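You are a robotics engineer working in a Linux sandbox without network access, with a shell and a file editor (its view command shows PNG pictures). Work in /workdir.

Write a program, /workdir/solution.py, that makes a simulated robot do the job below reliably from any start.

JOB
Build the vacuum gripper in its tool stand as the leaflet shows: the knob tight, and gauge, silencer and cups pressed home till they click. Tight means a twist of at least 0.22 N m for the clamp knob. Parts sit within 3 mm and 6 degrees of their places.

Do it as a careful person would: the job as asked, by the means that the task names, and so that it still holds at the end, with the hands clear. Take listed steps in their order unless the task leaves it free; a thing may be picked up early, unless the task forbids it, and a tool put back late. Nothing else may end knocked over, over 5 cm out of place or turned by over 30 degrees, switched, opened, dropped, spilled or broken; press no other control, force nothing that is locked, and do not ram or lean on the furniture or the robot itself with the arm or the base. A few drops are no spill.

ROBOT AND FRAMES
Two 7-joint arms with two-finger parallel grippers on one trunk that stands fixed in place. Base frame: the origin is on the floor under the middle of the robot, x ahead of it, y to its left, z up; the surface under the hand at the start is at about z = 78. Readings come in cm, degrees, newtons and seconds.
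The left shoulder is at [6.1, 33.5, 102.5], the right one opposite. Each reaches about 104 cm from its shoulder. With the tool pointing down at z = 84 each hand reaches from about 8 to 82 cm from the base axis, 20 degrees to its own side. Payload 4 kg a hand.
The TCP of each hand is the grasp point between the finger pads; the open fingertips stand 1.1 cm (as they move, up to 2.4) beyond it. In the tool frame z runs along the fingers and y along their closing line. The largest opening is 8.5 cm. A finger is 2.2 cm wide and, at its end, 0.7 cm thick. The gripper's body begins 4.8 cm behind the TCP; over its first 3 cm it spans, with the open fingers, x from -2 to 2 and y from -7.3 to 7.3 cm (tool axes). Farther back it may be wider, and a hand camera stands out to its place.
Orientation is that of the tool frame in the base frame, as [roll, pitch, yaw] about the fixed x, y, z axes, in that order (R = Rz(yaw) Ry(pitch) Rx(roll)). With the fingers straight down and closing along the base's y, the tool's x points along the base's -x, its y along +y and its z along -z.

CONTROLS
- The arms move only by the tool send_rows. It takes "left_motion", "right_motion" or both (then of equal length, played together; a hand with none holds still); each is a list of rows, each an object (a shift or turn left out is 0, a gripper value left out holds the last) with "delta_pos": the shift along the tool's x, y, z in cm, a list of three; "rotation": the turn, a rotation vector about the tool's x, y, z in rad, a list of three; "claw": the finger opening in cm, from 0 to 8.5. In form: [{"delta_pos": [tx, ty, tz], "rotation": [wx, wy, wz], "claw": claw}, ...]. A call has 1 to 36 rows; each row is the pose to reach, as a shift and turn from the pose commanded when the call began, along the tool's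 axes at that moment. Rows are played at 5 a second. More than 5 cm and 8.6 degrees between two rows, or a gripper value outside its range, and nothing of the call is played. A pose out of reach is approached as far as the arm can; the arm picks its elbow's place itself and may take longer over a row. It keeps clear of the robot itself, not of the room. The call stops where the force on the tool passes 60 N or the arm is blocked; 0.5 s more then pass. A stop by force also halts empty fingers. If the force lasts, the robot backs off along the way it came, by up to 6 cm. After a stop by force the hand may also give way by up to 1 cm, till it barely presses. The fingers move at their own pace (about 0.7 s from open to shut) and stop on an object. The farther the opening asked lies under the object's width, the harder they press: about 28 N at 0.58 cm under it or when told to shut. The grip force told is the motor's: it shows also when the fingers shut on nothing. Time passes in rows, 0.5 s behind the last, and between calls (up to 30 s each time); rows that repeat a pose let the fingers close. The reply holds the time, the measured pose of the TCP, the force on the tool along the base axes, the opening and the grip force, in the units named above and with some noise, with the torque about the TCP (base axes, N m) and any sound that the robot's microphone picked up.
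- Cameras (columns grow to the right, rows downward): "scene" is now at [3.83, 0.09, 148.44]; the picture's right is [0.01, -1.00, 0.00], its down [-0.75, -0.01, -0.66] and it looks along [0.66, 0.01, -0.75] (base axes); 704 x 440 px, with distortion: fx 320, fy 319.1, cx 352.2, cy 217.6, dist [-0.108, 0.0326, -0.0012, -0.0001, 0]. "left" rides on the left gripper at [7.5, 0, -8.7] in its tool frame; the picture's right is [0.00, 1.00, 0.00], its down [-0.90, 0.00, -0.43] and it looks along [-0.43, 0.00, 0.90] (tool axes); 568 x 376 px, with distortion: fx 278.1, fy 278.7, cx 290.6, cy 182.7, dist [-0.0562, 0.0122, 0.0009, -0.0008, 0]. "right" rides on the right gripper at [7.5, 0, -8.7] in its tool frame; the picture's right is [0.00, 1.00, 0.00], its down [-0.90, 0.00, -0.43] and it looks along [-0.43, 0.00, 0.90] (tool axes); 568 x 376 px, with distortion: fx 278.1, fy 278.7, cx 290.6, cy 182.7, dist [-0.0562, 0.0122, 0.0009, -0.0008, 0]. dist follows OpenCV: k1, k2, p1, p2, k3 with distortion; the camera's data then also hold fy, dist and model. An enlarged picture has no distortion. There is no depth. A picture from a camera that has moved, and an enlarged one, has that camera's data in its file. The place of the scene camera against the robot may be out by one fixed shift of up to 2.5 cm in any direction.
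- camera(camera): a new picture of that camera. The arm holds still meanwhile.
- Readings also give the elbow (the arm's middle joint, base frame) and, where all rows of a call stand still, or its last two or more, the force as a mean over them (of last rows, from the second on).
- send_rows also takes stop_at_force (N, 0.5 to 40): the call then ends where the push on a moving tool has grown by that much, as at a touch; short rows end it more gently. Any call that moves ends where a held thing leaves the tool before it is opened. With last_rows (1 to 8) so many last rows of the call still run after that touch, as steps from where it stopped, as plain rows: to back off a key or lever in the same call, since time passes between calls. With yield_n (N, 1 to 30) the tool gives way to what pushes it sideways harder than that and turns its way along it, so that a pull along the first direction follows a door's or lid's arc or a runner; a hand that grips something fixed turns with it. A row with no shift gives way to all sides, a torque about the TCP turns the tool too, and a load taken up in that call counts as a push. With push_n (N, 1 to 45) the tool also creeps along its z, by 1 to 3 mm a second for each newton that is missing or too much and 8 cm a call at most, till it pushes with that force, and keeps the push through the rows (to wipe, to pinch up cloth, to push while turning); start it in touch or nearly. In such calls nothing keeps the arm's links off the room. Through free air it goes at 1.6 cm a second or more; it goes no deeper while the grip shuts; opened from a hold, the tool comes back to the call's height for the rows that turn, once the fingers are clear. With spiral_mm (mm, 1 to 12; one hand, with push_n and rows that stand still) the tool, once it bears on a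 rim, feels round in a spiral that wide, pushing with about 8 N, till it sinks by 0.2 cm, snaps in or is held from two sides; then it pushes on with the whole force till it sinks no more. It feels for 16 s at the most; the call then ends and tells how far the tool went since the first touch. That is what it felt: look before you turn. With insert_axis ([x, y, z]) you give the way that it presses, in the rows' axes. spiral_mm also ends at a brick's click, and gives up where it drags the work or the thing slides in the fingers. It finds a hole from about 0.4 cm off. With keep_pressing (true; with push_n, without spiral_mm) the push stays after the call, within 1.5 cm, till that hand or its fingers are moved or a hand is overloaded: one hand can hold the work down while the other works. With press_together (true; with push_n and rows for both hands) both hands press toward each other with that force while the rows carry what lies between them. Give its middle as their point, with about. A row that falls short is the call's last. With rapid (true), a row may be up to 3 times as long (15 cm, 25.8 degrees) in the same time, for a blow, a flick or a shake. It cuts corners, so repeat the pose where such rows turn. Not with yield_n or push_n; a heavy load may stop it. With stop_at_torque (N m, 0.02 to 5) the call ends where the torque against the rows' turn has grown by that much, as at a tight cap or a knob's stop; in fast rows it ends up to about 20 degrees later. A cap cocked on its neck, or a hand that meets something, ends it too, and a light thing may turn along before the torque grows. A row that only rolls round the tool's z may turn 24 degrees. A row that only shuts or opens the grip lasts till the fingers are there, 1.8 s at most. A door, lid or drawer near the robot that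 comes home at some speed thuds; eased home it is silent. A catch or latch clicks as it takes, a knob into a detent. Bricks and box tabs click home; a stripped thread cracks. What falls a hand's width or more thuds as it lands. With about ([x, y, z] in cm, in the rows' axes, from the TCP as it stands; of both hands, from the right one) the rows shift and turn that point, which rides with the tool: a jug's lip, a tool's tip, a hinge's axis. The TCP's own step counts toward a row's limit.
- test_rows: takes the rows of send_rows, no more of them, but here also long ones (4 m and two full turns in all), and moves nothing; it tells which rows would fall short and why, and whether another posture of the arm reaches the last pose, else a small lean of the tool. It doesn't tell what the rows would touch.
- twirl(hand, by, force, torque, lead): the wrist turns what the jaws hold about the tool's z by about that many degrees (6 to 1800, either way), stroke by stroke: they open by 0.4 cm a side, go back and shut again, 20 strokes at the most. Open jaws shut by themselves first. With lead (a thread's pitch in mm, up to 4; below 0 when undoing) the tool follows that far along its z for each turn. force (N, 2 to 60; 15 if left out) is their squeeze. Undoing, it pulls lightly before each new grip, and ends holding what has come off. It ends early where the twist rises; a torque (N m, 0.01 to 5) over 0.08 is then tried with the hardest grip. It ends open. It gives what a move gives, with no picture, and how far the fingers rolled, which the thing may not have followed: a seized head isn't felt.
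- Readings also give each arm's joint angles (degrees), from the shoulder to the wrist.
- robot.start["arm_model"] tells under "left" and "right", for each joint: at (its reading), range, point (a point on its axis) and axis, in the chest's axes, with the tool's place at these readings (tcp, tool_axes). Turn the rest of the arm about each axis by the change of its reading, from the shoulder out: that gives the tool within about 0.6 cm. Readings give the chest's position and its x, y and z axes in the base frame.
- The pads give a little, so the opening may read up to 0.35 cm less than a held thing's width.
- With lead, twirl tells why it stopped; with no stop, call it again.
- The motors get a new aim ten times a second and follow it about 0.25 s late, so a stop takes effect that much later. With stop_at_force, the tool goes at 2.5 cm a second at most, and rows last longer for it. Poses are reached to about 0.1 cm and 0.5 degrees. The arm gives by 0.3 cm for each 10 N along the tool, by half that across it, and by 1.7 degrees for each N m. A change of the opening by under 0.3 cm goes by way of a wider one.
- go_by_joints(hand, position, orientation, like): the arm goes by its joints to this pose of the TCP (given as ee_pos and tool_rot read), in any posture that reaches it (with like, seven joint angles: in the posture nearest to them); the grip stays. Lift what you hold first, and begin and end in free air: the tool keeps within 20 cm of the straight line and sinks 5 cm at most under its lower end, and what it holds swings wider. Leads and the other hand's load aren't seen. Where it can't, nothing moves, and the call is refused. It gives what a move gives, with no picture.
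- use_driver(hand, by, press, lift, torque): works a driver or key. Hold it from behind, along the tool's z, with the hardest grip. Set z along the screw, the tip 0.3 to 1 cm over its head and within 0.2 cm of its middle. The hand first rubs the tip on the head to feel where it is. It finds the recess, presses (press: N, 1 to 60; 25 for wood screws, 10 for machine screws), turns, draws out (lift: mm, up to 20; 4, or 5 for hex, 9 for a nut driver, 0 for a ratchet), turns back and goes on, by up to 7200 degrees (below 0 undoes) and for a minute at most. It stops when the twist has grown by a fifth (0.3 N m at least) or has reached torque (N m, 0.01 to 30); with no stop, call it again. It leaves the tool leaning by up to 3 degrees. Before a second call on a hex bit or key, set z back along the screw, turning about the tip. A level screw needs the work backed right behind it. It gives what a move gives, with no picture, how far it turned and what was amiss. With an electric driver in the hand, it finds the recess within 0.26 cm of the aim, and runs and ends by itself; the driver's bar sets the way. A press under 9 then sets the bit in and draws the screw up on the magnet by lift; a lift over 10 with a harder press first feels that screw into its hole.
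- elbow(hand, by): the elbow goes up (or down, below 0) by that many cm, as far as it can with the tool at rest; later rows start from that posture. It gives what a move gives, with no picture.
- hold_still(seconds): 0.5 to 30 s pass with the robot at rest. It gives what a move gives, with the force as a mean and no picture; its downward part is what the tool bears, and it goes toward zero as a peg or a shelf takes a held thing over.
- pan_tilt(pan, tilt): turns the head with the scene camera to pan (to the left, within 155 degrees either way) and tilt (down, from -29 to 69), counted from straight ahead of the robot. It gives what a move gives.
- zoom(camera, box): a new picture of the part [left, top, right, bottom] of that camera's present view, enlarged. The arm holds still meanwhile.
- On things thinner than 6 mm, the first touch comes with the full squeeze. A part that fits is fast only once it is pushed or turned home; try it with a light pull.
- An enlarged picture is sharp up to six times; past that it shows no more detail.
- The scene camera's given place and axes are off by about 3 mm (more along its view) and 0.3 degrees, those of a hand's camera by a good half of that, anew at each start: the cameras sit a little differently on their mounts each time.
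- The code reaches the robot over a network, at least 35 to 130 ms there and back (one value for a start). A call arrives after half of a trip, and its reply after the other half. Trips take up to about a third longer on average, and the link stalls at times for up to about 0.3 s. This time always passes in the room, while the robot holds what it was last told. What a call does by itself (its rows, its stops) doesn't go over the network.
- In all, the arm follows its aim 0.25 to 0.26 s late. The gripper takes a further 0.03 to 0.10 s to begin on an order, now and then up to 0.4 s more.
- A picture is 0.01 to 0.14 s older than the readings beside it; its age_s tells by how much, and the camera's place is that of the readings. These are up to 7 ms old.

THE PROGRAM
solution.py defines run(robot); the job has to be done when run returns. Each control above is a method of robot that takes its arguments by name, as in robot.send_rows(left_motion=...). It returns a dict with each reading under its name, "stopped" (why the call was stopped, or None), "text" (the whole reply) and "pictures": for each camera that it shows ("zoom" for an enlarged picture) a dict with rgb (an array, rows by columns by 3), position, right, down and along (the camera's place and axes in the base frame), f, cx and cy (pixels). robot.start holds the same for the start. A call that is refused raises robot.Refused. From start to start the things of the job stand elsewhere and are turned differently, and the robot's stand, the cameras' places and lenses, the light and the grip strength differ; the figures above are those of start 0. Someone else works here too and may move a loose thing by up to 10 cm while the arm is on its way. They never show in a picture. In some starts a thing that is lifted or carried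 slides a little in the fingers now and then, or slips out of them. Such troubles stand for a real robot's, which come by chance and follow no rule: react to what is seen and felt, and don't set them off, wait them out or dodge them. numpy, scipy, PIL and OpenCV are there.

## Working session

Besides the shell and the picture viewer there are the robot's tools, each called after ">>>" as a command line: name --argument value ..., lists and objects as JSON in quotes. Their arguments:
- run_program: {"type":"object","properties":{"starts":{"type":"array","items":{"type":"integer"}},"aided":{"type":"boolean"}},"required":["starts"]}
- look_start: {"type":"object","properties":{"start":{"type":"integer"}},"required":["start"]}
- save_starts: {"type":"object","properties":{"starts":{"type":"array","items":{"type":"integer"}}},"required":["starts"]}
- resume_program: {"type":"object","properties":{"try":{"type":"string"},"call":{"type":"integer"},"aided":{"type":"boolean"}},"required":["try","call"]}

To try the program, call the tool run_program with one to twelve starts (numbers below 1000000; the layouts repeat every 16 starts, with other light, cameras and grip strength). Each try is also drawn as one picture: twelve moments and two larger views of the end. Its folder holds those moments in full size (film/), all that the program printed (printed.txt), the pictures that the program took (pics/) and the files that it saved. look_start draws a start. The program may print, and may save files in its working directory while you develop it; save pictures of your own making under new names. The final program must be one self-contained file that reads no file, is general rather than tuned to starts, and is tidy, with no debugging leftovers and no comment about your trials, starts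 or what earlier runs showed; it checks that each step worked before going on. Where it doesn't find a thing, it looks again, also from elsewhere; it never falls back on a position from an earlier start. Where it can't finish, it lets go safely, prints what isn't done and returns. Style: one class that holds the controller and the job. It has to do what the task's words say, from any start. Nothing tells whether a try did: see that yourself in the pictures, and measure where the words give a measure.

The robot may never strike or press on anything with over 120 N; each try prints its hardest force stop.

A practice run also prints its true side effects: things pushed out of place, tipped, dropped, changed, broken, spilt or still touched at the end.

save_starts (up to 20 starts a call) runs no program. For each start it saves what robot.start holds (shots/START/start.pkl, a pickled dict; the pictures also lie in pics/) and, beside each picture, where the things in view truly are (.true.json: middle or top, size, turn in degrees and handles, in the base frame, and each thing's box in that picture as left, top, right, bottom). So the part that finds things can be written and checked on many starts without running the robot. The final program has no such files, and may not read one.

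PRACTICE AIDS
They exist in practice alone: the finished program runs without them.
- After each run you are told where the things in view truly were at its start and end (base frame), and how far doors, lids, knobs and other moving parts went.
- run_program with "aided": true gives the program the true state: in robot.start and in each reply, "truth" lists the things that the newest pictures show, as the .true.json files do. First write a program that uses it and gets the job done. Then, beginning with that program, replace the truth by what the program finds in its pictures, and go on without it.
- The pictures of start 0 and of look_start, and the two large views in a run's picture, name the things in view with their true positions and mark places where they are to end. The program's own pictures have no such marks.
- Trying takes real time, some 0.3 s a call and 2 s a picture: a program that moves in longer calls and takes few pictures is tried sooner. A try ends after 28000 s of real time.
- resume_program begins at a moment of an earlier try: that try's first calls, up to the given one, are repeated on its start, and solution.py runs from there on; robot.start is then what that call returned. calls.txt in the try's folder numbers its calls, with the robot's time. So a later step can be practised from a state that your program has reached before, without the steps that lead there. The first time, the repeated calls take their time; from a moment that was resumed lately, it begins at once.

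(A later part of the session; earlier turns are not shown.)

```bash
cd /workdir/dev; sed -n 420,835p p6_class.py
```

```text
        views, points = [self.look(hand, at, radius)], self.obstacles()
        sides = [within_reach(hand, hand.aim @ pose((0, side, -1)), at) for side in (-5, 5)]
        self.move(hand, max(sides, key=lambda tool: self.room(hand, tool, hand.width, points, 2.5)))
        views.append(self.look(hand, at, radius))
        blockers = self.blockers(thing)
        place, match = locate(thing.part, thing.pose, views, blockers)
        if match < 0.55 or colour_share(thing.model, place, views, thing.model.coats, blockers) < 0.12:
            return False
        thing.pose, thing.score = place, max(thing.score, 1.3)
        self.unclutter(thing)
        for seat in self.open_seats(thing.part):
            if np.linalg.norm(self.seat_pose(seat)[:2, 3] - place[:2, 3]) < 1:
                self.measure_host(seat, views)
        return True

    def measure_host(self, seat, views):
        """Measures the part that bears the seat, which may have turned within its play. Tells whether it, or
        else the stand, is seen where it was."""
        host, stand = self.built[seat.host], self.built['stand']
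        for turn in (0, -2.5, 2.5, -5, 5):
            place, match = fit(host.model, host.pose @ spin(turn), views, LEVEL_SLACK, self.blockers(host), 0.25)
            if match > 0.5 + 0.04 * abs(turn):
                host.pose = upright(place, host.pose[2, 3])
                return True
        return agreement(stand.model, stand.pose, views, self.blockers(stand), 0.12) > 0.5

    def measure_grip(self, hand, view, least):
        """Measures how the held part sits in the fingers. It is taken to have slid or tipped along the pads
        only if that fits the view clearly better."""
        def refit(starts, along, deep, tip, reach):
            slack = (along, 0.03 + 0.02 * rock, deep, 0.2 + rock, tip, 3)
            return max((fit(model, start, [view], slack, (), reach, view.tool) for start in starts), key=lambda f: f[1])

        def moved(shift, tip, side):
            return view.tool @ pivot @ pose(shift, (side, tip, 0)) @ inverse(pivot) @ load.grip

        load = hand.load
        model, rock, pivot = load.thing.model, load.hold.rock, pose(carry(load.grip, load.hold.at))
        pitch, sides = 3 if model.radius > 4 else 0.02, (0, -1.5 * rock, 1.5 * rock) if rock else (0,)
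        held = [moved((0, 0, 0), 0, side) for side in sides]
        place, match = refit(held[:1], 0.05, 0.03, pitch, 0.2)
        if match < 0.85:
            slid = [refit(held, 0.3, 0.8, tip, 0.7) for tip in (pitch, 15)]
            if max(match, slid[0][1], slid[1][1]) < 0.6 + 0.04 * rock:
                slides = corners(np.arange(-1.2, 1.3, 0.3), (0,), np.arange(-0.3, 1.6, 0.3))
                starts = [moved(shift, tip, side) for shift in slides for tip in range(-30, 31, 5) for side in sides]
                starts.sort(key=lambda start: -agreement(model, start, [view], (), 0.1))
                slid.append(refit(starts[:4], 0.3, 0.3, 5, 0.3))
            place, match = max([(place, match)] + [(p, m - 0.08 * (i + 1)) for i, (p, m) in enumerate(slid)],
                               key=lambda f: f[1])
        if match < least:
            raise RuntimeError(f'the {load.thing.part.name} does not sit in the fingers as it should')
        load.thing.pose, load.grip = place, inverse(view.tool) @ place

    # ---- planning

    def open_seats(self, part):
        return [seat for seat in self.seats if seat.part is part and not seat.thing and seat.host in self.built]

    def seat_pose(self, seat):
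        return self.built[seat.host].pose @ seat.offset

    def wanted(self):
        return [part for part in LEAFLET if any(seat.part is part and not seat.thing for seat in self.seats)]

    def loose(self, part):
        """The surest sightings of such parts, no more than are needed."""
        return [thing for thing in self.things if thing.part is part and not thing.seat][:len(self.open_seats(part))]

    def missing(self, part):
        return sum(thing.score > SURE for thing in self.loose(part)) < len(self.open_seats(part))

    def seat_goals(self, thing):
        """The poses at which the thing may go in, or the one at which it has begun to. The gauge is to
        face as in the leaflet if it can."""
        part, goals = thing.part, []
        for seat in self.open_seats(part):
            for turn in part.turns:
                place = self.seat_pose(seat) @ spin(turn)
                error = inverse(place) @ thing.pose
                begun = (np.hypot(*error[:2, 3]) < 0.4 and error[2, 3] < part.entry
                         and np.linalg.norm(turn_of(error)) < 9)
                goals.append(Bag(seat=seat, turn=spin(turn), pose=place, rise=part.entry + 1.5, begun=begun,
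                                 cost=15 * (part.kind == 'gauge' and turn != 0)))
        return [goal for goal in goals if goal.begun] or goals

    def table_goals(self, thing):
        """The poses at which the thing may be set down on bare table, to be taken anew. A tipped thing is
        to be turned toward upright on the way, if the hand has room for that."""
        model, points, tilt = thing.model, self.obstacles(thing), tilt_of(thing.pose)
        rests = [(0, 14)] if tilt < 45 else [(0, 14), (90, 60)] if tilt < 112 else [(90, 20), (180, 75)]
        if 0 < thing.part.rights < tilt:
            rests.append((thing.part.rights, 16))
        axis, spots = unit(np.cross(thing.pose[2, :3] - (1e-6, 0, 0), UP)), []
        for x in (33, 37, 42, 48):
            for y in range(-24, 25, 4):
                foot = np.vstack([circle(r, self.floor, (x, y)) for r in np.arange(0, min(model.radius, 3) + 0.8, 0.3)])
                free = np.linalg.norm(points[:, :2] - (x, y), axis=1).min() - model.radius
                spots.append((ramp(4 - free) * 3 + 20 * self.roughness(foot) + 0.1 * abs(y), x, y))
        return [Bag(seat=None, pose=pose((x, y, self.floor), (0, 0, turn)) @ resting(model, tip * axis), rise=3,
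                    begun=False, cost=cost + more)
                for cost, x, y in sorted(spots)[:4] for tip, more in rests for turn in range(0, 360, 20)]

    def roughness(self, points):
        """From 0, where the scans show plain table at these points, to 1."""
        shares = [1.0]
        for view in self.overviews.values():
            if in_sight(view, points, []).all():
                colours = sample(view.image, project(view, points)[None])[0] * view.balance
                odd = np.abs(np.log((colours + 5) / (np.median(colours[:, 1]) * TABLE_COLOUR + 5))).max(1) > 0.22
                shares.append(min(10 * odd.mean(), 1))
        return min(shares)

    def crowding(self, tool, width, place, thing, points):
        """The cost of how near the hand comes to things as it takes or leaves the thing at this place."""
        shut, model = hand_model(round(width, 1)), hand_model(round(width + PLAY, 1))
        base = carry(place, thing.model.corners)[:, 2].min()
        points, tools = points[points[:, 2] > base + 0.1], [tool @ pose((0, 0, -back)) for back in (0, 3.5, 7)]
        low, tall = points[points[:, 2] < self.floor + TALL], points[points[:, 2] >= self.floor + TALL]
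        clear = min(gap(model, tool, tall, 2.7) for tool in tools)
        if clear < 0.7:
            return np.inf
        room = min(clear - 1.5, gap(shut, tool, low, 1.2), *[gap(model, tool, low, 1.2) for tool in tools],
                   3 * gap(model, tool, carry(place, thing.model.skin), 1),
                   3 * (carry(tool, model.corners)[:, 2].min() - base + 0.4))
        return 5 * ramp(1.2 - room) ** 2 + 40 * ramp(0.3 - room) + 15 * (room < 0.1)

    def distrust(self, tools):
        """The cost of tool poses that are like one which has failed before, and go as deep."""
        cost = np.zeros(tools.shape[:-2])
        for failed in self.failed_poses:
            change = inverse(failed) @ tools
            near = (np.linalg.norm(change[..., :2, 3], axis=-1) < 3.5) & (change[..., 2, 3] > -0.4)
            cost += 12 * (near & (change[..., 0, 0] > 0.93))
        return cost

    def best_plan(self, hand, takes, goals, bound=np.inf):
        """The cheapest pair of a grasp of one thing and a goal for this hand, if it costs less than the bound."""
        thing = takes[0].thing
        costs = np.array([take.cost for take in takes])
        if not hand.load:
            tools = np.array([take.tool for take in takes])
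            turn = np.abs(posture(hand, tools).roll - self.reading(hand, 'joint angles')[6])
            costs = costs + strain(hand, tools, 1.5) + self.distrust(tools) + 3 * hand.parked + 0.005 * turn
        takes, costs = [take for take, cost in zip(takes, costs) if cost < bound], costs[costs < bound]
        if not takes:
            return None
        puts = np.array([goal.pose for goal in goals]) @ inverse(np.array([take.grip for take in takes]))[:, None]
        costs = costs[:, None] + strain(hand, puts, goals[0].rise) + self.distrust(puts) + [g.cost for g in goals]
        if goals[0].seat:
            costs[[not take.hold.final or (thing.part.kind == 'knob' and take.grip[2, 2] > -0.998)
                   for take in takes]] = np.inf
        points, at_put, best = self.obstacles(thing), {}, None
        for i, j in zip(*np.unravel_index(np.argsort(costs, axis=None), costs.shape)):
            if costs[i, j] >= bound - 0.3:
                break
            take, goal, put, key = takes[i], goals[j], puts[i, j], puts[i, j].round(1).tobytes()
            if take.crowding is None:
                take.crowding = self.crowding(take.tool, take.hold.width, thing.pose, thing, points)
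            if costs[i, j] + take.crowding < bound:
                if key not in at_put:
                    at_put[key] = self.crowding(put, take.hold.width, goal.pose, thing, points)
                if costs[i, j] + take.crowding + at_put[key] < bound:
                    bound = costs[i, j] + take.crowding + at_put[key]
                    best = Bag(hand=hand, take=take, goal=goal, cost=bound)
        return best

    def plan(self, things, hands):
        """The best way to bring one of the things to a seat, or else to a place where it is easier to take."""
        best = Bag(cost=140, hand=None)
        offers = [(thing, [hands[0].load] if hands[0].load else grasps(thing)) for thing in things]
        for direct in (True, False):
            for thing, takes in offers:
                if direct or best.cost > 20:
                    goals = self.seat_goals(thing) if direct else self.table_goals(thing)
                    for goal in goals:
                        goal.cost += 40 * ramp(1.2 - thing.score) + (0 if direct else 6 + 15 * thing.moves)
                    for hand in hands:
                        best = self.best_plan(hand, takes, goals, best.cost) or best
        if not best.hand:
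            raise RuntimeError(f'no way was found to move the {things[0].part.name}')
        return best

    # ---- handling

    def hover(self, hand, take):
        self.travel(hand, within_reach(hand, take.tool @ pose((0, 0, -7)), take.tool[:3, 3]), take.hold.width + PLAY)

    def pick(self, hand, take):
        """Closes the fingers on the thing."""
        name, width = take.thing.part.name, take.hold.width
        self.hover(hand, take)
        above = hand.aim
        blocked = self.move(hand, take.tool, 0.6, stop_at_force=5)
        blocked = blocked and np.linalg.norm(self.tool(hand)[:3, 3] - take.tool[:3, 3]) > 0.3
        if not blocked:
            miss = inverse(self.tool(hand)) @ take.tool
            self.set_fingers(hand, 0)
            if 0.78 * width < self.reading(hand, 'width') < width + 0.14:
                take.grip = pose(miss[:3, 3] * [1, 0, 1], turn_of(miss) * [0, 1, 0]) @ take.grip
                hand.load, take.crowding, take.thing.fast, self.rummaged = take, 0, False, []
                return
            self.set_fingers(hand, width + PLAY)
        self.failed_poses.append(take.tool)
        self.move(hand, above, 2)
        raise RuntimeError(f'the hand was stopped above the {name}' if blocked else f'the {name} was not gripped')

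    def release(self, hand):
        """Opens the fingers and draws them back."""
        load, hand.load = hand.load, None
        load.thing.pose = self.tool(hand) @ load.grip
        self.set_fingers(hand, max(load.hold.width + PLAY, float(self.reading(hand, 'width'))))
        back = [within_reach(hand, hand.aim @ pose((0, 0, -d)), load.thing.pose[:3, 3]) for d in (3, 7)]
        self.play(hand, between(hand.aim, back[0], 1) + between(*back, 2) + back[1:])

    def bring(self, hand, goal, least):
        """Carries the load over its goal and measures both again. Gives the goal, which is chosen anew if
        the load has slid in the fingers or the stand has been moved."""
        load = hand.load
        self.move(hand, shifted(hand.aim, 1.5 * UP), 0.5, stop_at_force=12)
        for _ in range(3):
            self.trail.append(goal.pose[:2, 3])
            self.travel(hand, shifted(goal.pose @ inverse(load.grip), goal.rise * UP))
            before, middle = load.grip, carry(self.tool(hand) @ load.grip, load.thing.model.middle)
            view = self.look(hand, middle - goal.rise / 2 * UP, max(load.thing.model.radius + 1, 5))
            self.measure_grip(hand, view, least)
            slide = before @ inverse(load.grip)
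            if goal.seat and not self.measure_host(goal.seat, [view]):
                self.follow_stand(self.scan(*self.built['stand'].pose[:2, 3]))
            elif np.linalg.norm(slide[:3, 3]) < 0.6 and np.linalg.norm(turn_of(slide)) < 4:
                goal.pose = self.seat_pose(goal.seat) @ goal.turn if goal.seat else goal.pose
                return goal
            goal = self.plan([load.thing], [hand]).goal
        raise RuntimeError(f'the {load.thing.part.name} could not be lined up with its place')

    def set_down(self, hand, goal):
        thing = hand.load.thing
        self.move(hand, shifted(goal.pose @ inverse(hand.load.grip), -1.0 * UP), 0.3, stop_at_force=4)
        self.release(hand)
        thing.moves += 1

    def insert(self, hand, goal):
        """Lets the load down into its seat, feeling for the way if it meets a rim. Tells whether it is home."""
        def home():
            if part.clicks:
                return 'snap' in self.heard and height() < 0.4
            return height() < 0.3 + THREAD_TRAVEL * (part.kind == 'knob')

        def height():
            return self.tool(hand)[2, 3] - seated[2, 3]

        part, seated = hand.load.thing.part, goal.pose @ inverse(hand.load.grip)
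        down = (-UP @ seated[:3, :3]).tolist()
        if height() > part.entry + 0.6:
            self.move(hand, shifted(seated, (part.entry + 0.4) * UP), 1.0, stop_at_force=8)
        self.heard = ''
        stopped = self.move(hand, shifted(seated, -0.6 * UP), 0.3, stop_at_force=8)
        if not stopped and height() < -0.45 and np.linalg.norm(self.reading(hand, 'contact_force')) < 2.5:
            return False
        for second in (False, True):
            feel = {'spiral_mm': 3} if second and (height() > 0.6 or not part.clicks) else {}
            if not home():
                self.play(hand, [hand.aim] * 4, push_n=9, insert_axis=down, **feel)
            if not home():
                self.move(hand, shifted(self.tool(hand), -(height() + 0.6) * UP), 0.3, stop_at_force=8)
        return home()

    def tighten(self, hand, seat):
        """Turns the knob down its stud till the twist rises."""
        load = hand.load
        hand.load = None
        try:
            for _ in range(6):
                reply = self.ask('twirl', hand=hand.name, by=800, force=15, torque=TIGHT, lead=10 * THREAD_PITCH)
                self.resync(hand)
                if 'torque' in (reply['stopped'] or ''):
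                    return True
                tool = hand_pose(self.seat_pose(seat)[:3, 3], hand_terms(hand.aim)[3])
                self.move(hand, shifted(tool, load.grip[2, 3] * UP), 0.5, stop_at_force=8)
            return False
        finally:
            hand.load = load
            load.grip = inverse(self.tool(hand)) @ self.seat_pose(seat)

    def straighten(self, hand, seat):
        """Turns the seated load, or the cross arm on whose nipple it is, back within its play if it is out of
        square with the stand."""
        thing, tool = hand.load.thing, self.tool(hand)
        thing.pose = tool @ hand.load.grip
        if thing.part.kind in ('sleeve', 'cup'):
            thing = self.built[seat.host]
        error = (heading(inverse(self.built['stand'].pose) @ thing.pose) + 22.5) % 45 - 22.5
        square = thing.pose @ spin(-error)
        if 0.9 < abs(error) < 7 and not self.move(hand, square @ inverse(thing.pose) @ tool, 0.1, stop_at_force=8):
            thing.pose = square

    def claim(self, thing):
        """Counts the thing as built in if it sits in an open seat, and is fast there if it has to be."""
        part = thing.part
        for seat in self.open_seats(part) if thing.fast or not (part.clicks or part.kind == 'knob') else ():
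            place = self.seat_pose(seat)
            error = inverse(place) @ thing.pose
            turn = 0 if part.turns is ANY_TURN else min((wrap(heading(error) - t) for t in part.turns), key=abs)
            low = abs(error[2, 3]) < (0.5 if thing.fast else 0.25)
            if low and np.hypot(*error[:2, 3]) < 0.3 and tilt_of(error) < 5 and abs(turn) < 4.5:
                thing.pose = place @ pose((*error[:2, 3], 0), (0, 0, turn))
                thing.seat, thing.score, seat.thing, self.built[part.kind] = seat, np.inf, thing, thing
                print(f'The {part.name} is in its place.')
                return True
        return False

    def approach(self, part):
        """Goes over the handiest of the sighted parts and measures it. A sighting that cannot be borne out
        is dropped, and doubted from then on."""
        self.search(part)
        things, absent = self.loose(part), False
        try:
            plan = self.plan(things, self.hands)
            things = [plan.take.thing]
            self.hover(plan.hand, plan.take)
            absent = not self.measure(plan.hand, things[0])
            if absent:
                raise RuntimeError(f'the {part.name} is not where it was seen')
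            return things[0]
        finally:
            self.trail = [thing.pose[:2, 3] for thing in things]
            for thing in things:
                if absent or thing.score <= SURE:
                    self.dismiss(thing)

    def install(self, part):
        """Brings one part of this kind to a seat, or a step nearer to that."""
        self.let_go()
        thing = self.approach(part)
        if self.claim(thing):
            return
        plan = self.plan([thing], self.hands)
        hand, goal = plan.hand, plan.goal
        self.pick(hand, plan.take)
        for again in range(3):
            if again or not goal.begun:
                goal = self.bring(hand, goal, 0.7 if again else 0.3)
            if not goal.seat:
                self.set_down(hand, goal)
                return
            if self.insert(hand, goal):
                break
        else:
            raise RuntimeError(f'the {part.name} does not go in')
        thing.fast = part.kind != 'knob' or self.tighten(hand, goal.seat)
        if part.kind not in ('knob', 'gauge', 'silencer'):
            self.straighten(hand, goal.seat)
        self.release(hand)
        thing.pose = self.seat_pose(goal.seat) @ goal.turn
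        if not (self.measure(hand, thing) and self.claim(thing)):
            raise RuntimeError(f'the {part.name} is not seen in its place')

    def let_go(self):
        """Sets down on bare table whatever a hand still holds."""
        for hand in self.hands:
            if hand.load:
                plan = self.best_plan(hand, [hand.load], self.table_goals(hand.load.thing))
                if plan:
                    self.travel(hand, shifted(plan.goal.pose @ inverse(hand.load.grip), 4 * UP))
                    self.trail.append(plan.goal.pose[:2, 3])
                self.move(hand, shifted(hand.aim, (self.floor - hand.aim[2, 3]) * UP), 0.4, stop_at_force=4)
                self.release(hand)

    def recover(self, part):
        """Frees the hands and looks again at the places where the last step has been. A part that is not
        seen there may have fallen into the seat under it."""
        self.let_go()
        seen, last = [], self.trail[-1]
        self.losses += [(part, at) for at in self.trail]
        for at in self.trail[::-1] + [np.mean(self.trail, 0)]:
            if not seen or (self.missing(part) and np.linalg.norm(np.array(seen) - at, axis=1).min() > 8):
                self.seek(part, self.scan(*at))
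                seen.append(at)
        if self.missing(part):
            self.lookouts[:0] = [(*at, turn, 0.9) for turn in (60, 120) for at in seen]
        for seat in self.open_seats(part):
            guess = thing_of(part, self.seat_pose(seat), SURE)
            if self.missing(part) and np.linalg.norm(guess.pose[:2, 3] - last) < 4 and self.doubt(guess) < 0.3:
                self.things.insert(0, guess)
                self.unclutter(guess)

    def attempt(self, step, *arguments):
        """Runs the step and tells whether it worked out."""
        try:
            step(*arguments)
        except Exception as error:
            print(f'Trouble: {error}.')
            return False
        return True

    def build(self):
        self.survey()
        for part in LEAFLET:
            self.lookouts, self.rummaged = list(LOOKOUTS), []
            for _ in range(2 * len(part.seats) + 10):
                if self.open_seats(part) and not self.attempt(self.install, part):
                    self.attempt(self.recover, part)
            if self.open_seats(part):
                raise RuntimeError(f'the {part.name} could not be put in')

    def run(self):
        self.attempt(self.build)
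        self.attempt(self.let_go)
        for hand in self.hands:
            self.attempt(self.park, hand)
        missing = [seat.part.name for seat in self.seats if not seat.thing]
        print(f'Not done: {", ".join(missing)}.' if missing else 'The vacuum gripper is built.')


def run(robot):
    GripperBuilder(robot).run()
```

```bash
cd /workdir/dev; cat p4b_find.py p5_arm.py
```

```text
# Ranges of hue, saturation and brightness, for a picture in which the table looks like TABLE_COLOUR.
TABLE_COLOUR = np.array([1.17, 1.0, 0.8])
TINTS = {'dark': ((-60, 0, 0), (300, 0.24, 135)), 'blue': ((190, 0.3, 40), (235, 1, 400)),
         'orange': ((11, 0.45, 90), (28, 1, 400)), 'red': ((-15, 0.3, 60), (12, 1, 400)),
         'green': ((118, 0.25, 40), (170, 1, 400)), 'brass': ((27, 0.43, 50), (58, 1, 400)),
         'white': ((-60, 0, 120), (300, 0.2, 400)), 'steel': ((-60, 0, 90), (300, 0.2, 400))}
DULL = ('dark', 'white', 'steel')
GRID, LEVELS = 1 / 7, np.arange(0.5, 4.6, 0.5)
SHIFTS = corners(np.arange(-7, 8) / 4, np.arange(-7, 8) / 4, (0,))


def tint(view, colour):
    """1 where the view has this colour, else 0."""
    if colour not in view.tints:
        hsv = cv2.cvtColor(view.image * view.balance, cv2.COLOR_RGB2HSV)
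        hsv[..., 0] = (hsv[..., 0] + 60) % 360 - 60
        view.tints[colour] = (cv2.inRange(hsv, *np.array(TINTS[colour], float)) > 0).astype(np.float32)
    return view.tints[colour]


def colour_share(model, place, views, coats, blockers=(), behind=0, shifts=(0, 0, 0)):
    """The share of the visible spots of these coats of the model that have their colour in the views, also
    for several shifts of it at once. Blockers count up to so far behind the spots."""
    hits = [np.zeros((len(np.atleast_2d(shifts)), 1))]
    for view in views:
        for colour, spots in coats:
            points = carry(place, spots[~hidden(model, carry(inverse(place), view.pose[:3, 3]), spots)])
            points = points[in_sight(view, points + behind * unit(points - view.pose[:3, 3]), blockers)]
            if len(points):
                hits.append(sample(tint(view, colour), project(view, points + np.reshape(shifts, (-1, 1, 3)))))
    return np.hstack(hits).mean(1).squeeze()[()]


def edges_near(view, pixels):
    """For each of eight directions, how clear an edge that runs so is to be seen within so many pixels."""
    if pixels not in view.tints:
        (dx, dy), layers = view.slopes, []
        disc = cv2.getStructuringElement(cv2.MORPH_ELLIPSE, [2 * pixels + 1] * 2)
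        for a in np.arange(8, dtype=np.float32) * np.float32(np.pi / 8):
            along, across = [np.linalg.norm(dx * np.cos(b) + dy * np.sin(b), axis=2) for b in (a, a + np.pi / 2)]
            clear = ramp(across - 1.5 * along - view.grain)
            layers.append(cv2.dilate(clear / (clear + 4), disc))
        view.tints[pixels] = np.array(layers)
    return view.tints[pixels]


def promising(model, places, shifts, views, blockers=(), within=0.12):
    """These poses, each moved by the best of the shifts, in the order of how well the views' edges and
    colours bear them out."""
    coats, found = [(colour, spots[::len(model.skin) // 200 + 1]) for colour, spots in model.coats], []
    for place in places:
        seen, total = np.zeros(len(shifts)), 1.0
        for view in views:
            edges = visible_edges(model, place, view, blockers)[::1 + 2 * model.long]
            points = carry(place, edges[:, :3])
            along = project(view, carry(place, edges[:, :3] + 0.01 * edges[:, 3:6])) - project(view, points)
            layer = np.rint(np.arctan2(along[:, 1], along[:, 0]) * 8 / np.pi).astype(int) % 8
            x, y = np.rint(project(view, points + shifts[:, None])).astype(int).clip(0, view.size - 1).T
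            blur = round(within * view.f / np.linalg.norm(places[0][:3, 3] - view.pose[:3, 3]))
            seen, total = seen + edges[:, 6] @ edges_near(view, blur)[layer[:, None], y, x], total + edges[:, 6].sum()
        merit = seen / total + 0.6 * colour_share(model, place, views, coats, blockers, 0, shifts)
        found.append((merit.max(), shifted(place, shifts[merit.argmax()])))
    return [place for _, place in sorted(found, key=lambda f: -f[0])]


def turned_about(model, place, yaws, tips=(0,)):
    """The pose turned about the model's middle, by these angles about the upright and up or down."""
    middle, level = pose(carry(place, model.skin.mean(0))), unit(np.cross(UP, place[:3, 2]))
    return [middle @ spin(yaw) @ pose(turn=tip * level) @ inverse(middle) @ place for yaw in yaws for tip in tips]


def spill(part, place, views):
    """The share of a bright part's colour, in and around its outline, that lies outside of the outline."""
    if part.colour in DULL:
        return 0.0
    steps, outside, total = np.linspace(-1, 1, 31) * (part.model.radius + 1.2), 0.0, 1.0
    for view in views:
        points = carry(place, part.model.middle) + corners(steps, steps, (0,)) @ view.pose[:3, :3].T
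        eye, local = carry(inverse(place), view.pose[:3, 3]), carry(inverse(place), points)
        coloured = sample(tint(view, part.colour), project(view, points)[None])[0]
        outside += coloured[~hidden(part.model, eye, 2 * local - eye, 0.2)].sum()
        total += coloured.sum()
    return outside / total


def from_above(chart, view, image, z):
    """The view's image of the plane at height z, drawn on the chart's grid."""
    pixels = np.array([[0, 0], [1, 0], [1, 0.5], [0, 0.5]]) * view.size
    cells = (on_level(view, pixels, z)[:, :2] - chart.origin) / GRID
    return cv2.warpPerspective(image, cv2.getPerspectiveTransform(*np.float32([pixels, cells])), chart.size)


def in_core(station, points):
    """Which points lie where the scan sees best."""
    return np.linalg.norm(points[..., :2] - station.at, axis=-1) < 14


def chart_of(station, floor):
    """A map of the table around the raised points of a scan. For each of several heights it holds how the
    edges run that the views show there, as cosine and sine of the doubled angle."""
    near = (np.abs(station.points[:, :2] - station.at).max(1) < 22) & (station.points[:, 2] < floor + 7)
    points, views = np.vstack([station.points[near, :2], station.at]), station.views
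    origin = points.min(0) - 16
    size = tuple(((points.max(0) + 16 - origin) / GRID).astype(int))
    chart = Bag(origin=origin, size=size, views=views, floor=floor, trays=station.trays, lines=[])
    empty = np.ones(size[::-1], np.uint8)
    empty[tuple(((points - origin) / GRID).astype(int).T[::-1])] = 0
    chart.away = cv2.distanceTransform(empty, cv2.DIST_L2, 3) * GRID
    for z in floor + LEVELS:
        total, count = 0, 0.3
        for view in views:
            image, free = from_above(chart, view, view.image, z), from_above(chart, view, view.free, z) > 0.99
            dx, dy = cv2.Scharr(image, -1, 1, 0) / 32, cv2.Scharr(image, -1, 0, 1) / 32
            xx, yy, xy = [cv2.transform(p, np.ones((1, 3))) for p in (dx * dx, dy * dy, dx * dy)]
            total += np.dstack([xx - yy, 2 * xy]) * (free / (xx + yy + (4 + view.grain) ** 2))[..., None]
            count += free.astype(np.float32)[..., None]
        chart.lines.append(cv2.GaussianBlur(total / count, (0, 0), 0.7))
    chart.lines = np.array(chart.lines).reshape(-1, 2)
    return chart


def resting(model, turn):
    """The model's pose when, turned like this, it lies on the plane z = 0 with its middle over the origin."""
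    place = pose(turn=turn)
    return shifted(place, -np.r_[carry(place, model.middle)[:2], carry(place, model.corners)[:, 2].min()])


def spread(items, count, weights=None):
    """So many of the items, evenly picked."""
    sums = np.cumsum(np.ones(len(items)) if weights is None else weights)
    return items[np.searchsorted(sums, (np.arange(count) + 0.5) * sums[-1] / count)]


def proposals(chart, part, rest, yaws):
    """Where on the chart the part might lie in this resting pose, as (merit, pose), the best first."""
    model, (width, height) = part.model, chart.size
    eye = carry(inverse(rest), 100 * UP)
    edges = edges_from(model, eye)
    along = edges[:, 3:6] @ rest[:3, :3].T
    along = spread(np.c_[carry(rest, edges[:, :3]), along], 90, edges[:, 6] * np.hypot(*along[:, :2].T))
    level = np.abs(along[:, 2:3] + 0.2 - LEVELS).argmin(1) * width * height
    spots = spread(carry(rest, part.spots[~hidden(model, eye, part.spots)]), 20)
    z = chart.floor + 0.2 + spots[:, 2].mean()
    colour = sum(from_above(chart, v, tint(v, part.colour) * v.free, z) for v in chart.views)
    colour /= sum(from_above(chart, v, v.free, z) for v in chart.views) + 0.1
    gate = (cv2.GaussianBlur(colour, (0, 0), 0.8 / GRID) > 0.15) & (chart.away < 0.3 * model.radius + 1.2)
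    if len(yaws) > 1:
        gate[1::2] = gate[:, 1::2] = False
    cells, merits, turns = np.flatnonzero(gate), np.zeros(width * height), np.zeros(width * height)
    for yaw in yaws:
        turn = spin(yaw)
        steps = [np.rint(carry(turn, p)[:, :2] / GRID).astype(int) @ [1, width] for p in (along[:, :3], spots)]
        share = colour.ravel()[cells[:, None] + steps[1]].mean(1)
        kept, share = cells[share > 0.25], share[share > 0.25]
        doubled = 2 * (np.arctan2(along[:, 4], along[:, 3]) + np.radians(yaw))
        wanted = -np.c_[np.cos(doubled), np.sin(doubled)].astype(np.float32) / len(doubled)
        merit = np.tensordot(chart.lines[kept[:, None] + steps[0] + level], wanted) * np.minimum(0.4 + share, 1)
        better = merit > merits[kept]
        merits[kept[better]], turns[kept[better]] = merit[better], yaw
    best_nearby = cv2.dilate(merits.reshape(height, -1), np.ones((13, 13))).ravel()
    peaks = np.flatnonzero((merits > 0.2) & (merits == best_nearby))
    places = np.c_[chart.origin + GRID * np.c_[peaks % width, peaks // width], np.full(len(peaks), chart.floor)]
    for tray in chart.trays:
        places[off_rim(tray, places) < 0, 2] += TRAY_FLOOR
    return [(merits[peaks[i]], pose(places[i], (0, 0, turns[peaks[i]])) @ rest) for i in np.argsort(-merits[peaks])]


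def thing_of(part, place, score):
    """A part on the map. fast: it was felt to go home; moves: how often it was set down again."""
    return Bag(part=part, model=part.model, pose=place, score=score, seat=None, fast=False, moves=0)


def overlap(a, b):
    """Whether the first thing is in good part inside of the second."""
    inner = carry(a.pose, a.model.middle + 0.7 * (a.model.skin - a.model.middle))
    return np.mean(distance(b.model, carry(inverse(b.pose), inner)) < 0) > 0.15


def rests_near(model, turns, hint):
    """The poses in which the part can rest, in these ways, where the rough pose has it."""
    foot = (*carry(hint, model.middle)[:2], carry(hint, model.corners)[:, 2].min())
    yaws = heading(hint) + np.r_[-3:4:3, 177:184:3] if model.long else range(0, 360, 15)
    return [pose(foot, (0, 0, yaw)) @ resting(model, turn)
            for turn in turns for yaw in (yaws if max(turn) % 180 or model.long else [0])]


def sightings(chart, part, least, also_lying=False):
    """Where the chart's views show this kind of part with at least this score. The chart tells little about
    how a part lies on its side, so that is sought in the views themselves."""
    def sighting(place, score):
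        score -= ramp(0.5 - colour_share(model, place, views, model.coats))
        return thing_of(part, place, score - min(ramp(spill(part, place, views) - 0.1), 0.4) * (score > least))

    def lying_sighting(start):
        place, match = fit(model, start, views, (0.3, 0.3, 0.1, 4, 4, 10), reach=0.2, axes=np.eye(4))
        bright = [coat for coat in model.coats if coat[0] not in DULL]
        return sighting(place, 1.6 * match + (0.5 * colour_share(model, place, views, bright) - 0.15 if bright else 0))

    model, views, found, hints = part.model, chart.views, [], []
    lying = [turn for turn in part.rests if max(turn) % 180]
    for turn in part.rests if also_lying else [turn for turn in part.rests if turn not in lying]:
        yaws = range(0, 360, 4) if model.long else range(0, 360, 12) if turn in lying else [0]
        for merit, place in proposals(chart, part, resting(model, turn), yaws)[:len(part.seats) + 2]:
            hints.append((merit, place))
            if turn not in lying:
                place, match = fit(model, place, views, (0.5, 0.5, 0.2, 1, 1, 3), axes=np.eye(4))
                found.append(sighting(place, merit + match))
    tried = [carry(thing.pose, model.middle) for thing in found if thing.score > 1.35]
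    for _, hint in sorted(hints, key=lambda hint: -hint[0]) if also_lying and lying else ():
        middle = carry(hint, model.middle)
        if len(tried) < 8 and all(np.linalg.norm((at - middle)[:2]) > 1.5 for at in tried):
            tried.append(middle)
            starts = promising(model, rests_near(model, lying, hint), SHIFTS, views)[:3]
            found.append(max(map(lying_sighting, starts), key=lambda thing: thing.score))
    return [thing for thing in found if thing.score > least]


def locate(part, place, views, blockers):
    """Measures a part's pose in close views, from a rough one; gives the pose and the agreement."""
    def refined(start):
        fits = [fit(model, start, views, free, blockers, 0.4)]
        if tilt_of(start) < 20:
            fits.append(fit(model, upright(start, start[2, 3]), views, level, blockers, 0.5))
            fits.append(fit(model, fits[1][0], views, free, blockers, 0.25))
        found, match = max(fits, key=lambda f: f[1] + 0.11 * (tilt_of(f[0]) < 0.3))
        if part.facings:
            slack = level if tilt_of(found) < 0.3 else free
            return fit(model, max((found @ spin(a) for a in part.facings), key=facing), views, slack, blockers, 0.15)
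        return found, match

    def facing(candidate):
        return (agreement(model, candidate, views, blockers, 0.06 if model.marks else 0.03)
                + colour_share(model, candidate, views, model.marks, blockers))

    model, level, free = part.model, (1, 1, 0.5, 0.01, 0.01, 8), (1, 1, 0.5, 8, 8, 8)
    first = refined(place)
    if first[1] > 0.75:
        return first
    lying = tilt_of(place) > 20
    yaws, tips = (0, -6, 6) if lying or model.long else (0,), (0, -12, 12) if lying else (0,)
    near = turned_about(model, place, yaws, tips)
    groups = [shifted(start, dz * UP) for start in near for dz in (0, -0.4, 0.4)], rests_near(model, part.rests, place)
    starts = [start for group in groups for start in promising(model, group, SHIFTS, views, blockers)[:3]]
    others = [(found, match) for found, match in map(refined, starts) if match > first[1] + 0.1
              and np.linalg.norm((carry(found, model.skin) - carry(place, model.skin)).mean(0)) < 2.2]
    return max(others + [first], key=lambda f: f[1])


def heaps(part, view, points):
    """Where those of the view's points that have the part's colour lie thick in a room as long as the part:
    poses with x along the heap."""
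    radius, (x, y), found = part.model.radius, np.rint(project(view, points)).astype(int).T, []
    points = points[cv2.dilate(tint(view, part.colour), np.ones((5, 5)))[y, x] > 0]
    points = points[np.unique(np.rint(points / 0.4), axis=0, return_index=True)[1]]
    axes = [spin(yaw) @ pose(turn=(0, tip, 0)) for yaw in range(0, 180, 6) for tip in range(-48, 49, 8)]
    while len(points) and len(found) < 8:
        pairs = cKDTree(points).query_pairs(radius, output_type='ndarray')
        steps = points[pairs[:, 0]] - points[pairs[:, 1]]
        nearness = (np.exp(-np.sum((steps @ axis[:3, 1:3]) ** 2, 1) / 4) for axis in axes)
        counts = np.array([np.bincount(pairs.ravel(), np.repeat(near, 2), len(points)) for near in nearness])
        if counts.max() < 1.5 * radius:
            break
        axis, middle = np.unravel_index(counts.argmax(), counts.shape)
        heap = shifted(axes[axis], points[middle])
        local = carry(inverse(heap), points)
        inside = (np.abs(local[:, 0]) < radius + 1) & (np.hypot(*local[:, 1:].T) < 2.5)
        found.append(heap @ pose(np.percentile(local[inside], (5, 95), 0).mean(0)))
        points = points[~inside]
    return found


def tumbled(part, heap, views, blockers):
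    """Measures a part that may lie in any way about the heap, by ever finer trials; gives the pose and the
    agreement."""
    model, chance, core = part.model, np.random.default_rng(0), pose(part.spots.mean(0))
    yaws, span, sway = ((-4, 0, 4), (3, 1.2, 1.2), (15, 5, 3)) if model.long else (range(0, 180, 30), 1.5, 15)
    places = [heap @ spin(yaw) @ pose(turn=(roll, 0, 0)) @ inverse(core) for yaw in yaws for roll in range(0, 360, 30)]
    for scale in (1, 0.55, 0.3):
        shifts = (scale * chance.uniform(-1, 1, (400, 3)) * span) @ heap[:3, :3].T
        places = [place for place in places if tilt_of(place) < np.max(part.rests) + 15]
        best = promising(model, places, shifts, views, blockers, 0.3 * scale)[:6]
        places = best + [place @ core @ pose(turn=scale * chance.normal(0, sway, 3)) @ inverse(core)
                         for place in best for _ in range(8)]
    fits = [fit(model, place, views, (1, 1, 1, 10, 10, 10), blockers, 0.4) for place in best]
    return locate(part, max(fits, key=lambda f: f[1])[0], views, blockers)
# ----------------------------------------------------------------------------------------- arms

DOWN = np.diag([-1.0, 1.0, -1.0, 1.0])
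SIDE = {'left': 1, 'right': -1}
UPPER_ARM, FOREARM, WRIST = 42.1, 31.5, 31.0
LONGEST_SPAN, MOST_BEND, LEAST_DROOP = 72.7, 112, 16
MOST_ACROSS = 24  # how far a hand may go past the robot's middle while the other one is parked
PLAY = 0.9  # how much wider than a part the fingers are opened


def hand_pose(at, yaw, lean=(0, 0, 0)):
    """A tool pose from its place, its yaw when pointing down (0: camera toward the robot) and its lean."""
    return pose(at, lean) @ spin(yaw) @ DOWN


def hand_terms(tool):
    """The reverse of hand_pose, as one vector: place, yaw, lean."""
    lean = swing(-UP, tool[:3, 2])
    return np.r_[tool[:3, 3], heading(inverse(lean) @ tool @ DOWN), turn_of(lean)]


def between(a, b, step=4.5, laps=0):
    """Poses from a (left out) to b; laps adds so many whole turns of the wrist."""
    start, change = hand_terms(a), hand_terms(b) - hand_terms(a)
    change[3] = wrap(change[3]) + 360 * laps
    count = int(max(np.linalg.norm(change[:3]) / step, np.hypot(change[3], np.linalg.norm(change[4:])) / 7.8)) + 1
    return [hand_pose(t[:3], t[3], t[4:]) for t in start + np.outer(np.arange(1, count + 1) / count, change)]


def rows_of(origin, poses):
    """The poses as rows for the robot, with turns that go on past half a circle."""
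    rows, last = [], np.zeros(3)
    for step in inverse(origin) @ np.array(poses):
        turn = turn_of(step)
        last = min((turn, turn - 360 * unit(turn)), key=lambda t: np.linalg.norm(t - last))
        rows.append({'delta_pos': step[:3, 3].tolist(), 'rotation': np.radians(last).tolist()})
    return rows


def bearing(hand, at):
    """The direction of the point as seen from the hand's shoulder."""
    return float(np.degrees(np.arctan2(at[1] - hand.shoulder[1], at[0] - hand.shoulder[0])))


def posture(hand, tools):
    """The arm for these tool poses with its elbow at the highest: the span from shoulder to wrist, the
    normal of the arm's plane, the wrist's bend, the part of it in that plane, and the last joint's angle."""
    tools = np.asarray(tools)
    axis, across = tools[..., :3, 2], tools[..., :3, 1]
    wrist = tools[..., :3, 3] - WRIST * axis - hand.shoulder
    span, normal = np.linalg.norm(wrist, axis=-1), unit(np.cross(UP, wrist))
    cosine = np.clip((span ** 2 + FOREARM ** 2 - UPPER_ARM ** 2) / (2 * span * FOREARM), -1, 1)[..., None]
    forearm = unit(wrist) * cosine + np.cross(normal, unit(wrist)) * np.sqrt(1 - cosine ** 2)
    hinge = np.cross(forearm, axis)
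    roll = np.arctan2(SIDE[hand.name] * (np.cross(hinge, across) * axis).sum(-1), (hinge * across).sum(-1))
    return Bag(span=span, normal=normal, bend=np.degrees(np.arccos((forearm * axis).sum(-1).clip(-1, 1))),
               droop=np.degrees(np.arcsin((hinge * normal).sum(-1).clip(-1, 1))), roll=wrap(np.degrees(roll) + 180))


def within_reach(hand, tool, pivot=None):
    """The tool pose, leaned about the pivot as far as the arm's length and the wrist's range ask."""
    pivot = pose(tool[:3, 3] if pivot is None else pivot)
    inward = pivot @ pose(turn=-0.5 * unit(np.cross(UP, pivot[:3, 3] - hand.shoulder))) @ inverse(pivot)
    for _ in range(100):
        arm = posture(hand, tool)
        if arm.span > LONGEST_SPAN or arm.bend > MOST_BEND:
            tool = inward @ tool
        elif arm.droop < LEAST_DROOP:
            tool = inverse(inward) @ tool
        else:
            break
    return tool


def gap(model, place, points, limit):
    """How far the nearest of the points is from the model, up to the limit."""
    box = carry(place, model.corners)
    near = points[((points > box.min(0) - limit) & (points < box.max(0) + limit)).all(1)]
    return distance(model, carry(inverse(place), near)).min(initial=limit)


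def strain(hand, tools, rise):
    """How awkward these tool poses are for the arm; infinite unless it can also lift the tool by rise."""
    arm, wrists = posture(hand, tools), tools[..., :3, 3] - WRIST * tools[..., :3, 2]
    lean = np.degrees(np.arccos(np.clip(-tools[..., 2, 2], -1, 1)))
    across = np.maximum(-SIDE[hand.name] * tools[..., 1, 3], -SIDE[hand.name] * wrists[..., 1])
    cost = (0.1 * lean + 0.004 * lean ** 2 + 0.7 * ramp(arm.span - 69) + 0.08 * ramp(np.abs(arm.roll) - 120)
            + 0.2 * ramp(arm.bend - 94) + 0.3 * ramp(32 - arm.droop) + 0.5 * ramp(across - 14))
    span = np.linalg.norm(wrists + rise * UP - hand.shoulder, axis=-1)
    possible = (span < LONGEST_SPAN) & (arm.bend < MOST_BEND) & (arm.droop > LEAST_DROOP) & (across < MOST_ACROSS)
    return np.where(possible & (np.abs(arm.roll) < 158) & (lean < 56), cost, np.inf)


def lowest(tools, width):
    """The height of the lowest fingertip corner at these tool poses."""
    tips = corners((-1.12, 1.12), (-width / 2 - 1.2, width / 2 + 1.2), (fingertip(width),))
    return (tools[..., 2, :3] @ tips.T).min(-1) + tools[..., 2, 3]


def grasps(thing):
    """All the ways to take the thing where it lies: the tool's pose, the thing's pose in the tool once the
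    fingers are shut, the hold and a cost. On flat faces the fingers may come down a little askew."""
    found, support = [], carry(thing.pose, thing.model.corners)[:, 2].min()
    tilt = tilt_of(thing.pose)
    downhill = np.degrees(np.arctan2(thing.pose[2, 1], thing.pose[2, 0])) if tilt > 20 else 0
    for way in thing.part.holds:
        is_round = way.spins is ANY_TURN
        for pitch in range(-175, 180, 5):
            if abs(abs(pitch) - abs(tilt - abs(way.roll))) > 56:
                continue
            own = pose(way.at, (0, pitch, 0)) @ DOWN @ pose((way.aside, 0, way.depth - fingertip(way.width)))
            own = shifted(own, ramp(0.2 - lowest(own, way.width)) * (abs(pitch) < 60) * UP)
            for turn in way.spins:
                about = pose(way.at, (way.roll, 0, 0)) @ spin(turn + downhill * is_round) @ inverse(pose(way.at))
                for roll in (0, -5, 5, -10, 10) if way.final and not is_round else (0,):
                    askew = pose(way.at) @ pose(turn=(roll, 0, 0)) @ inverse(pose(way.at))
                    tool = thing.pose @ askew @ about @ own
                    tool = shifted(tool, ramp(support + 0.2 - lowest(tool, way.width)) * UP)
                    grip = inverse(tool) @ thing.pose @ askew
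                    cost = way.cost + 0.7 * abs(roll)
                    found.append(Bag(thing=thing, hold=way, tool=tool, grip=grip, cost=cost, crowding=None))
    return found
```

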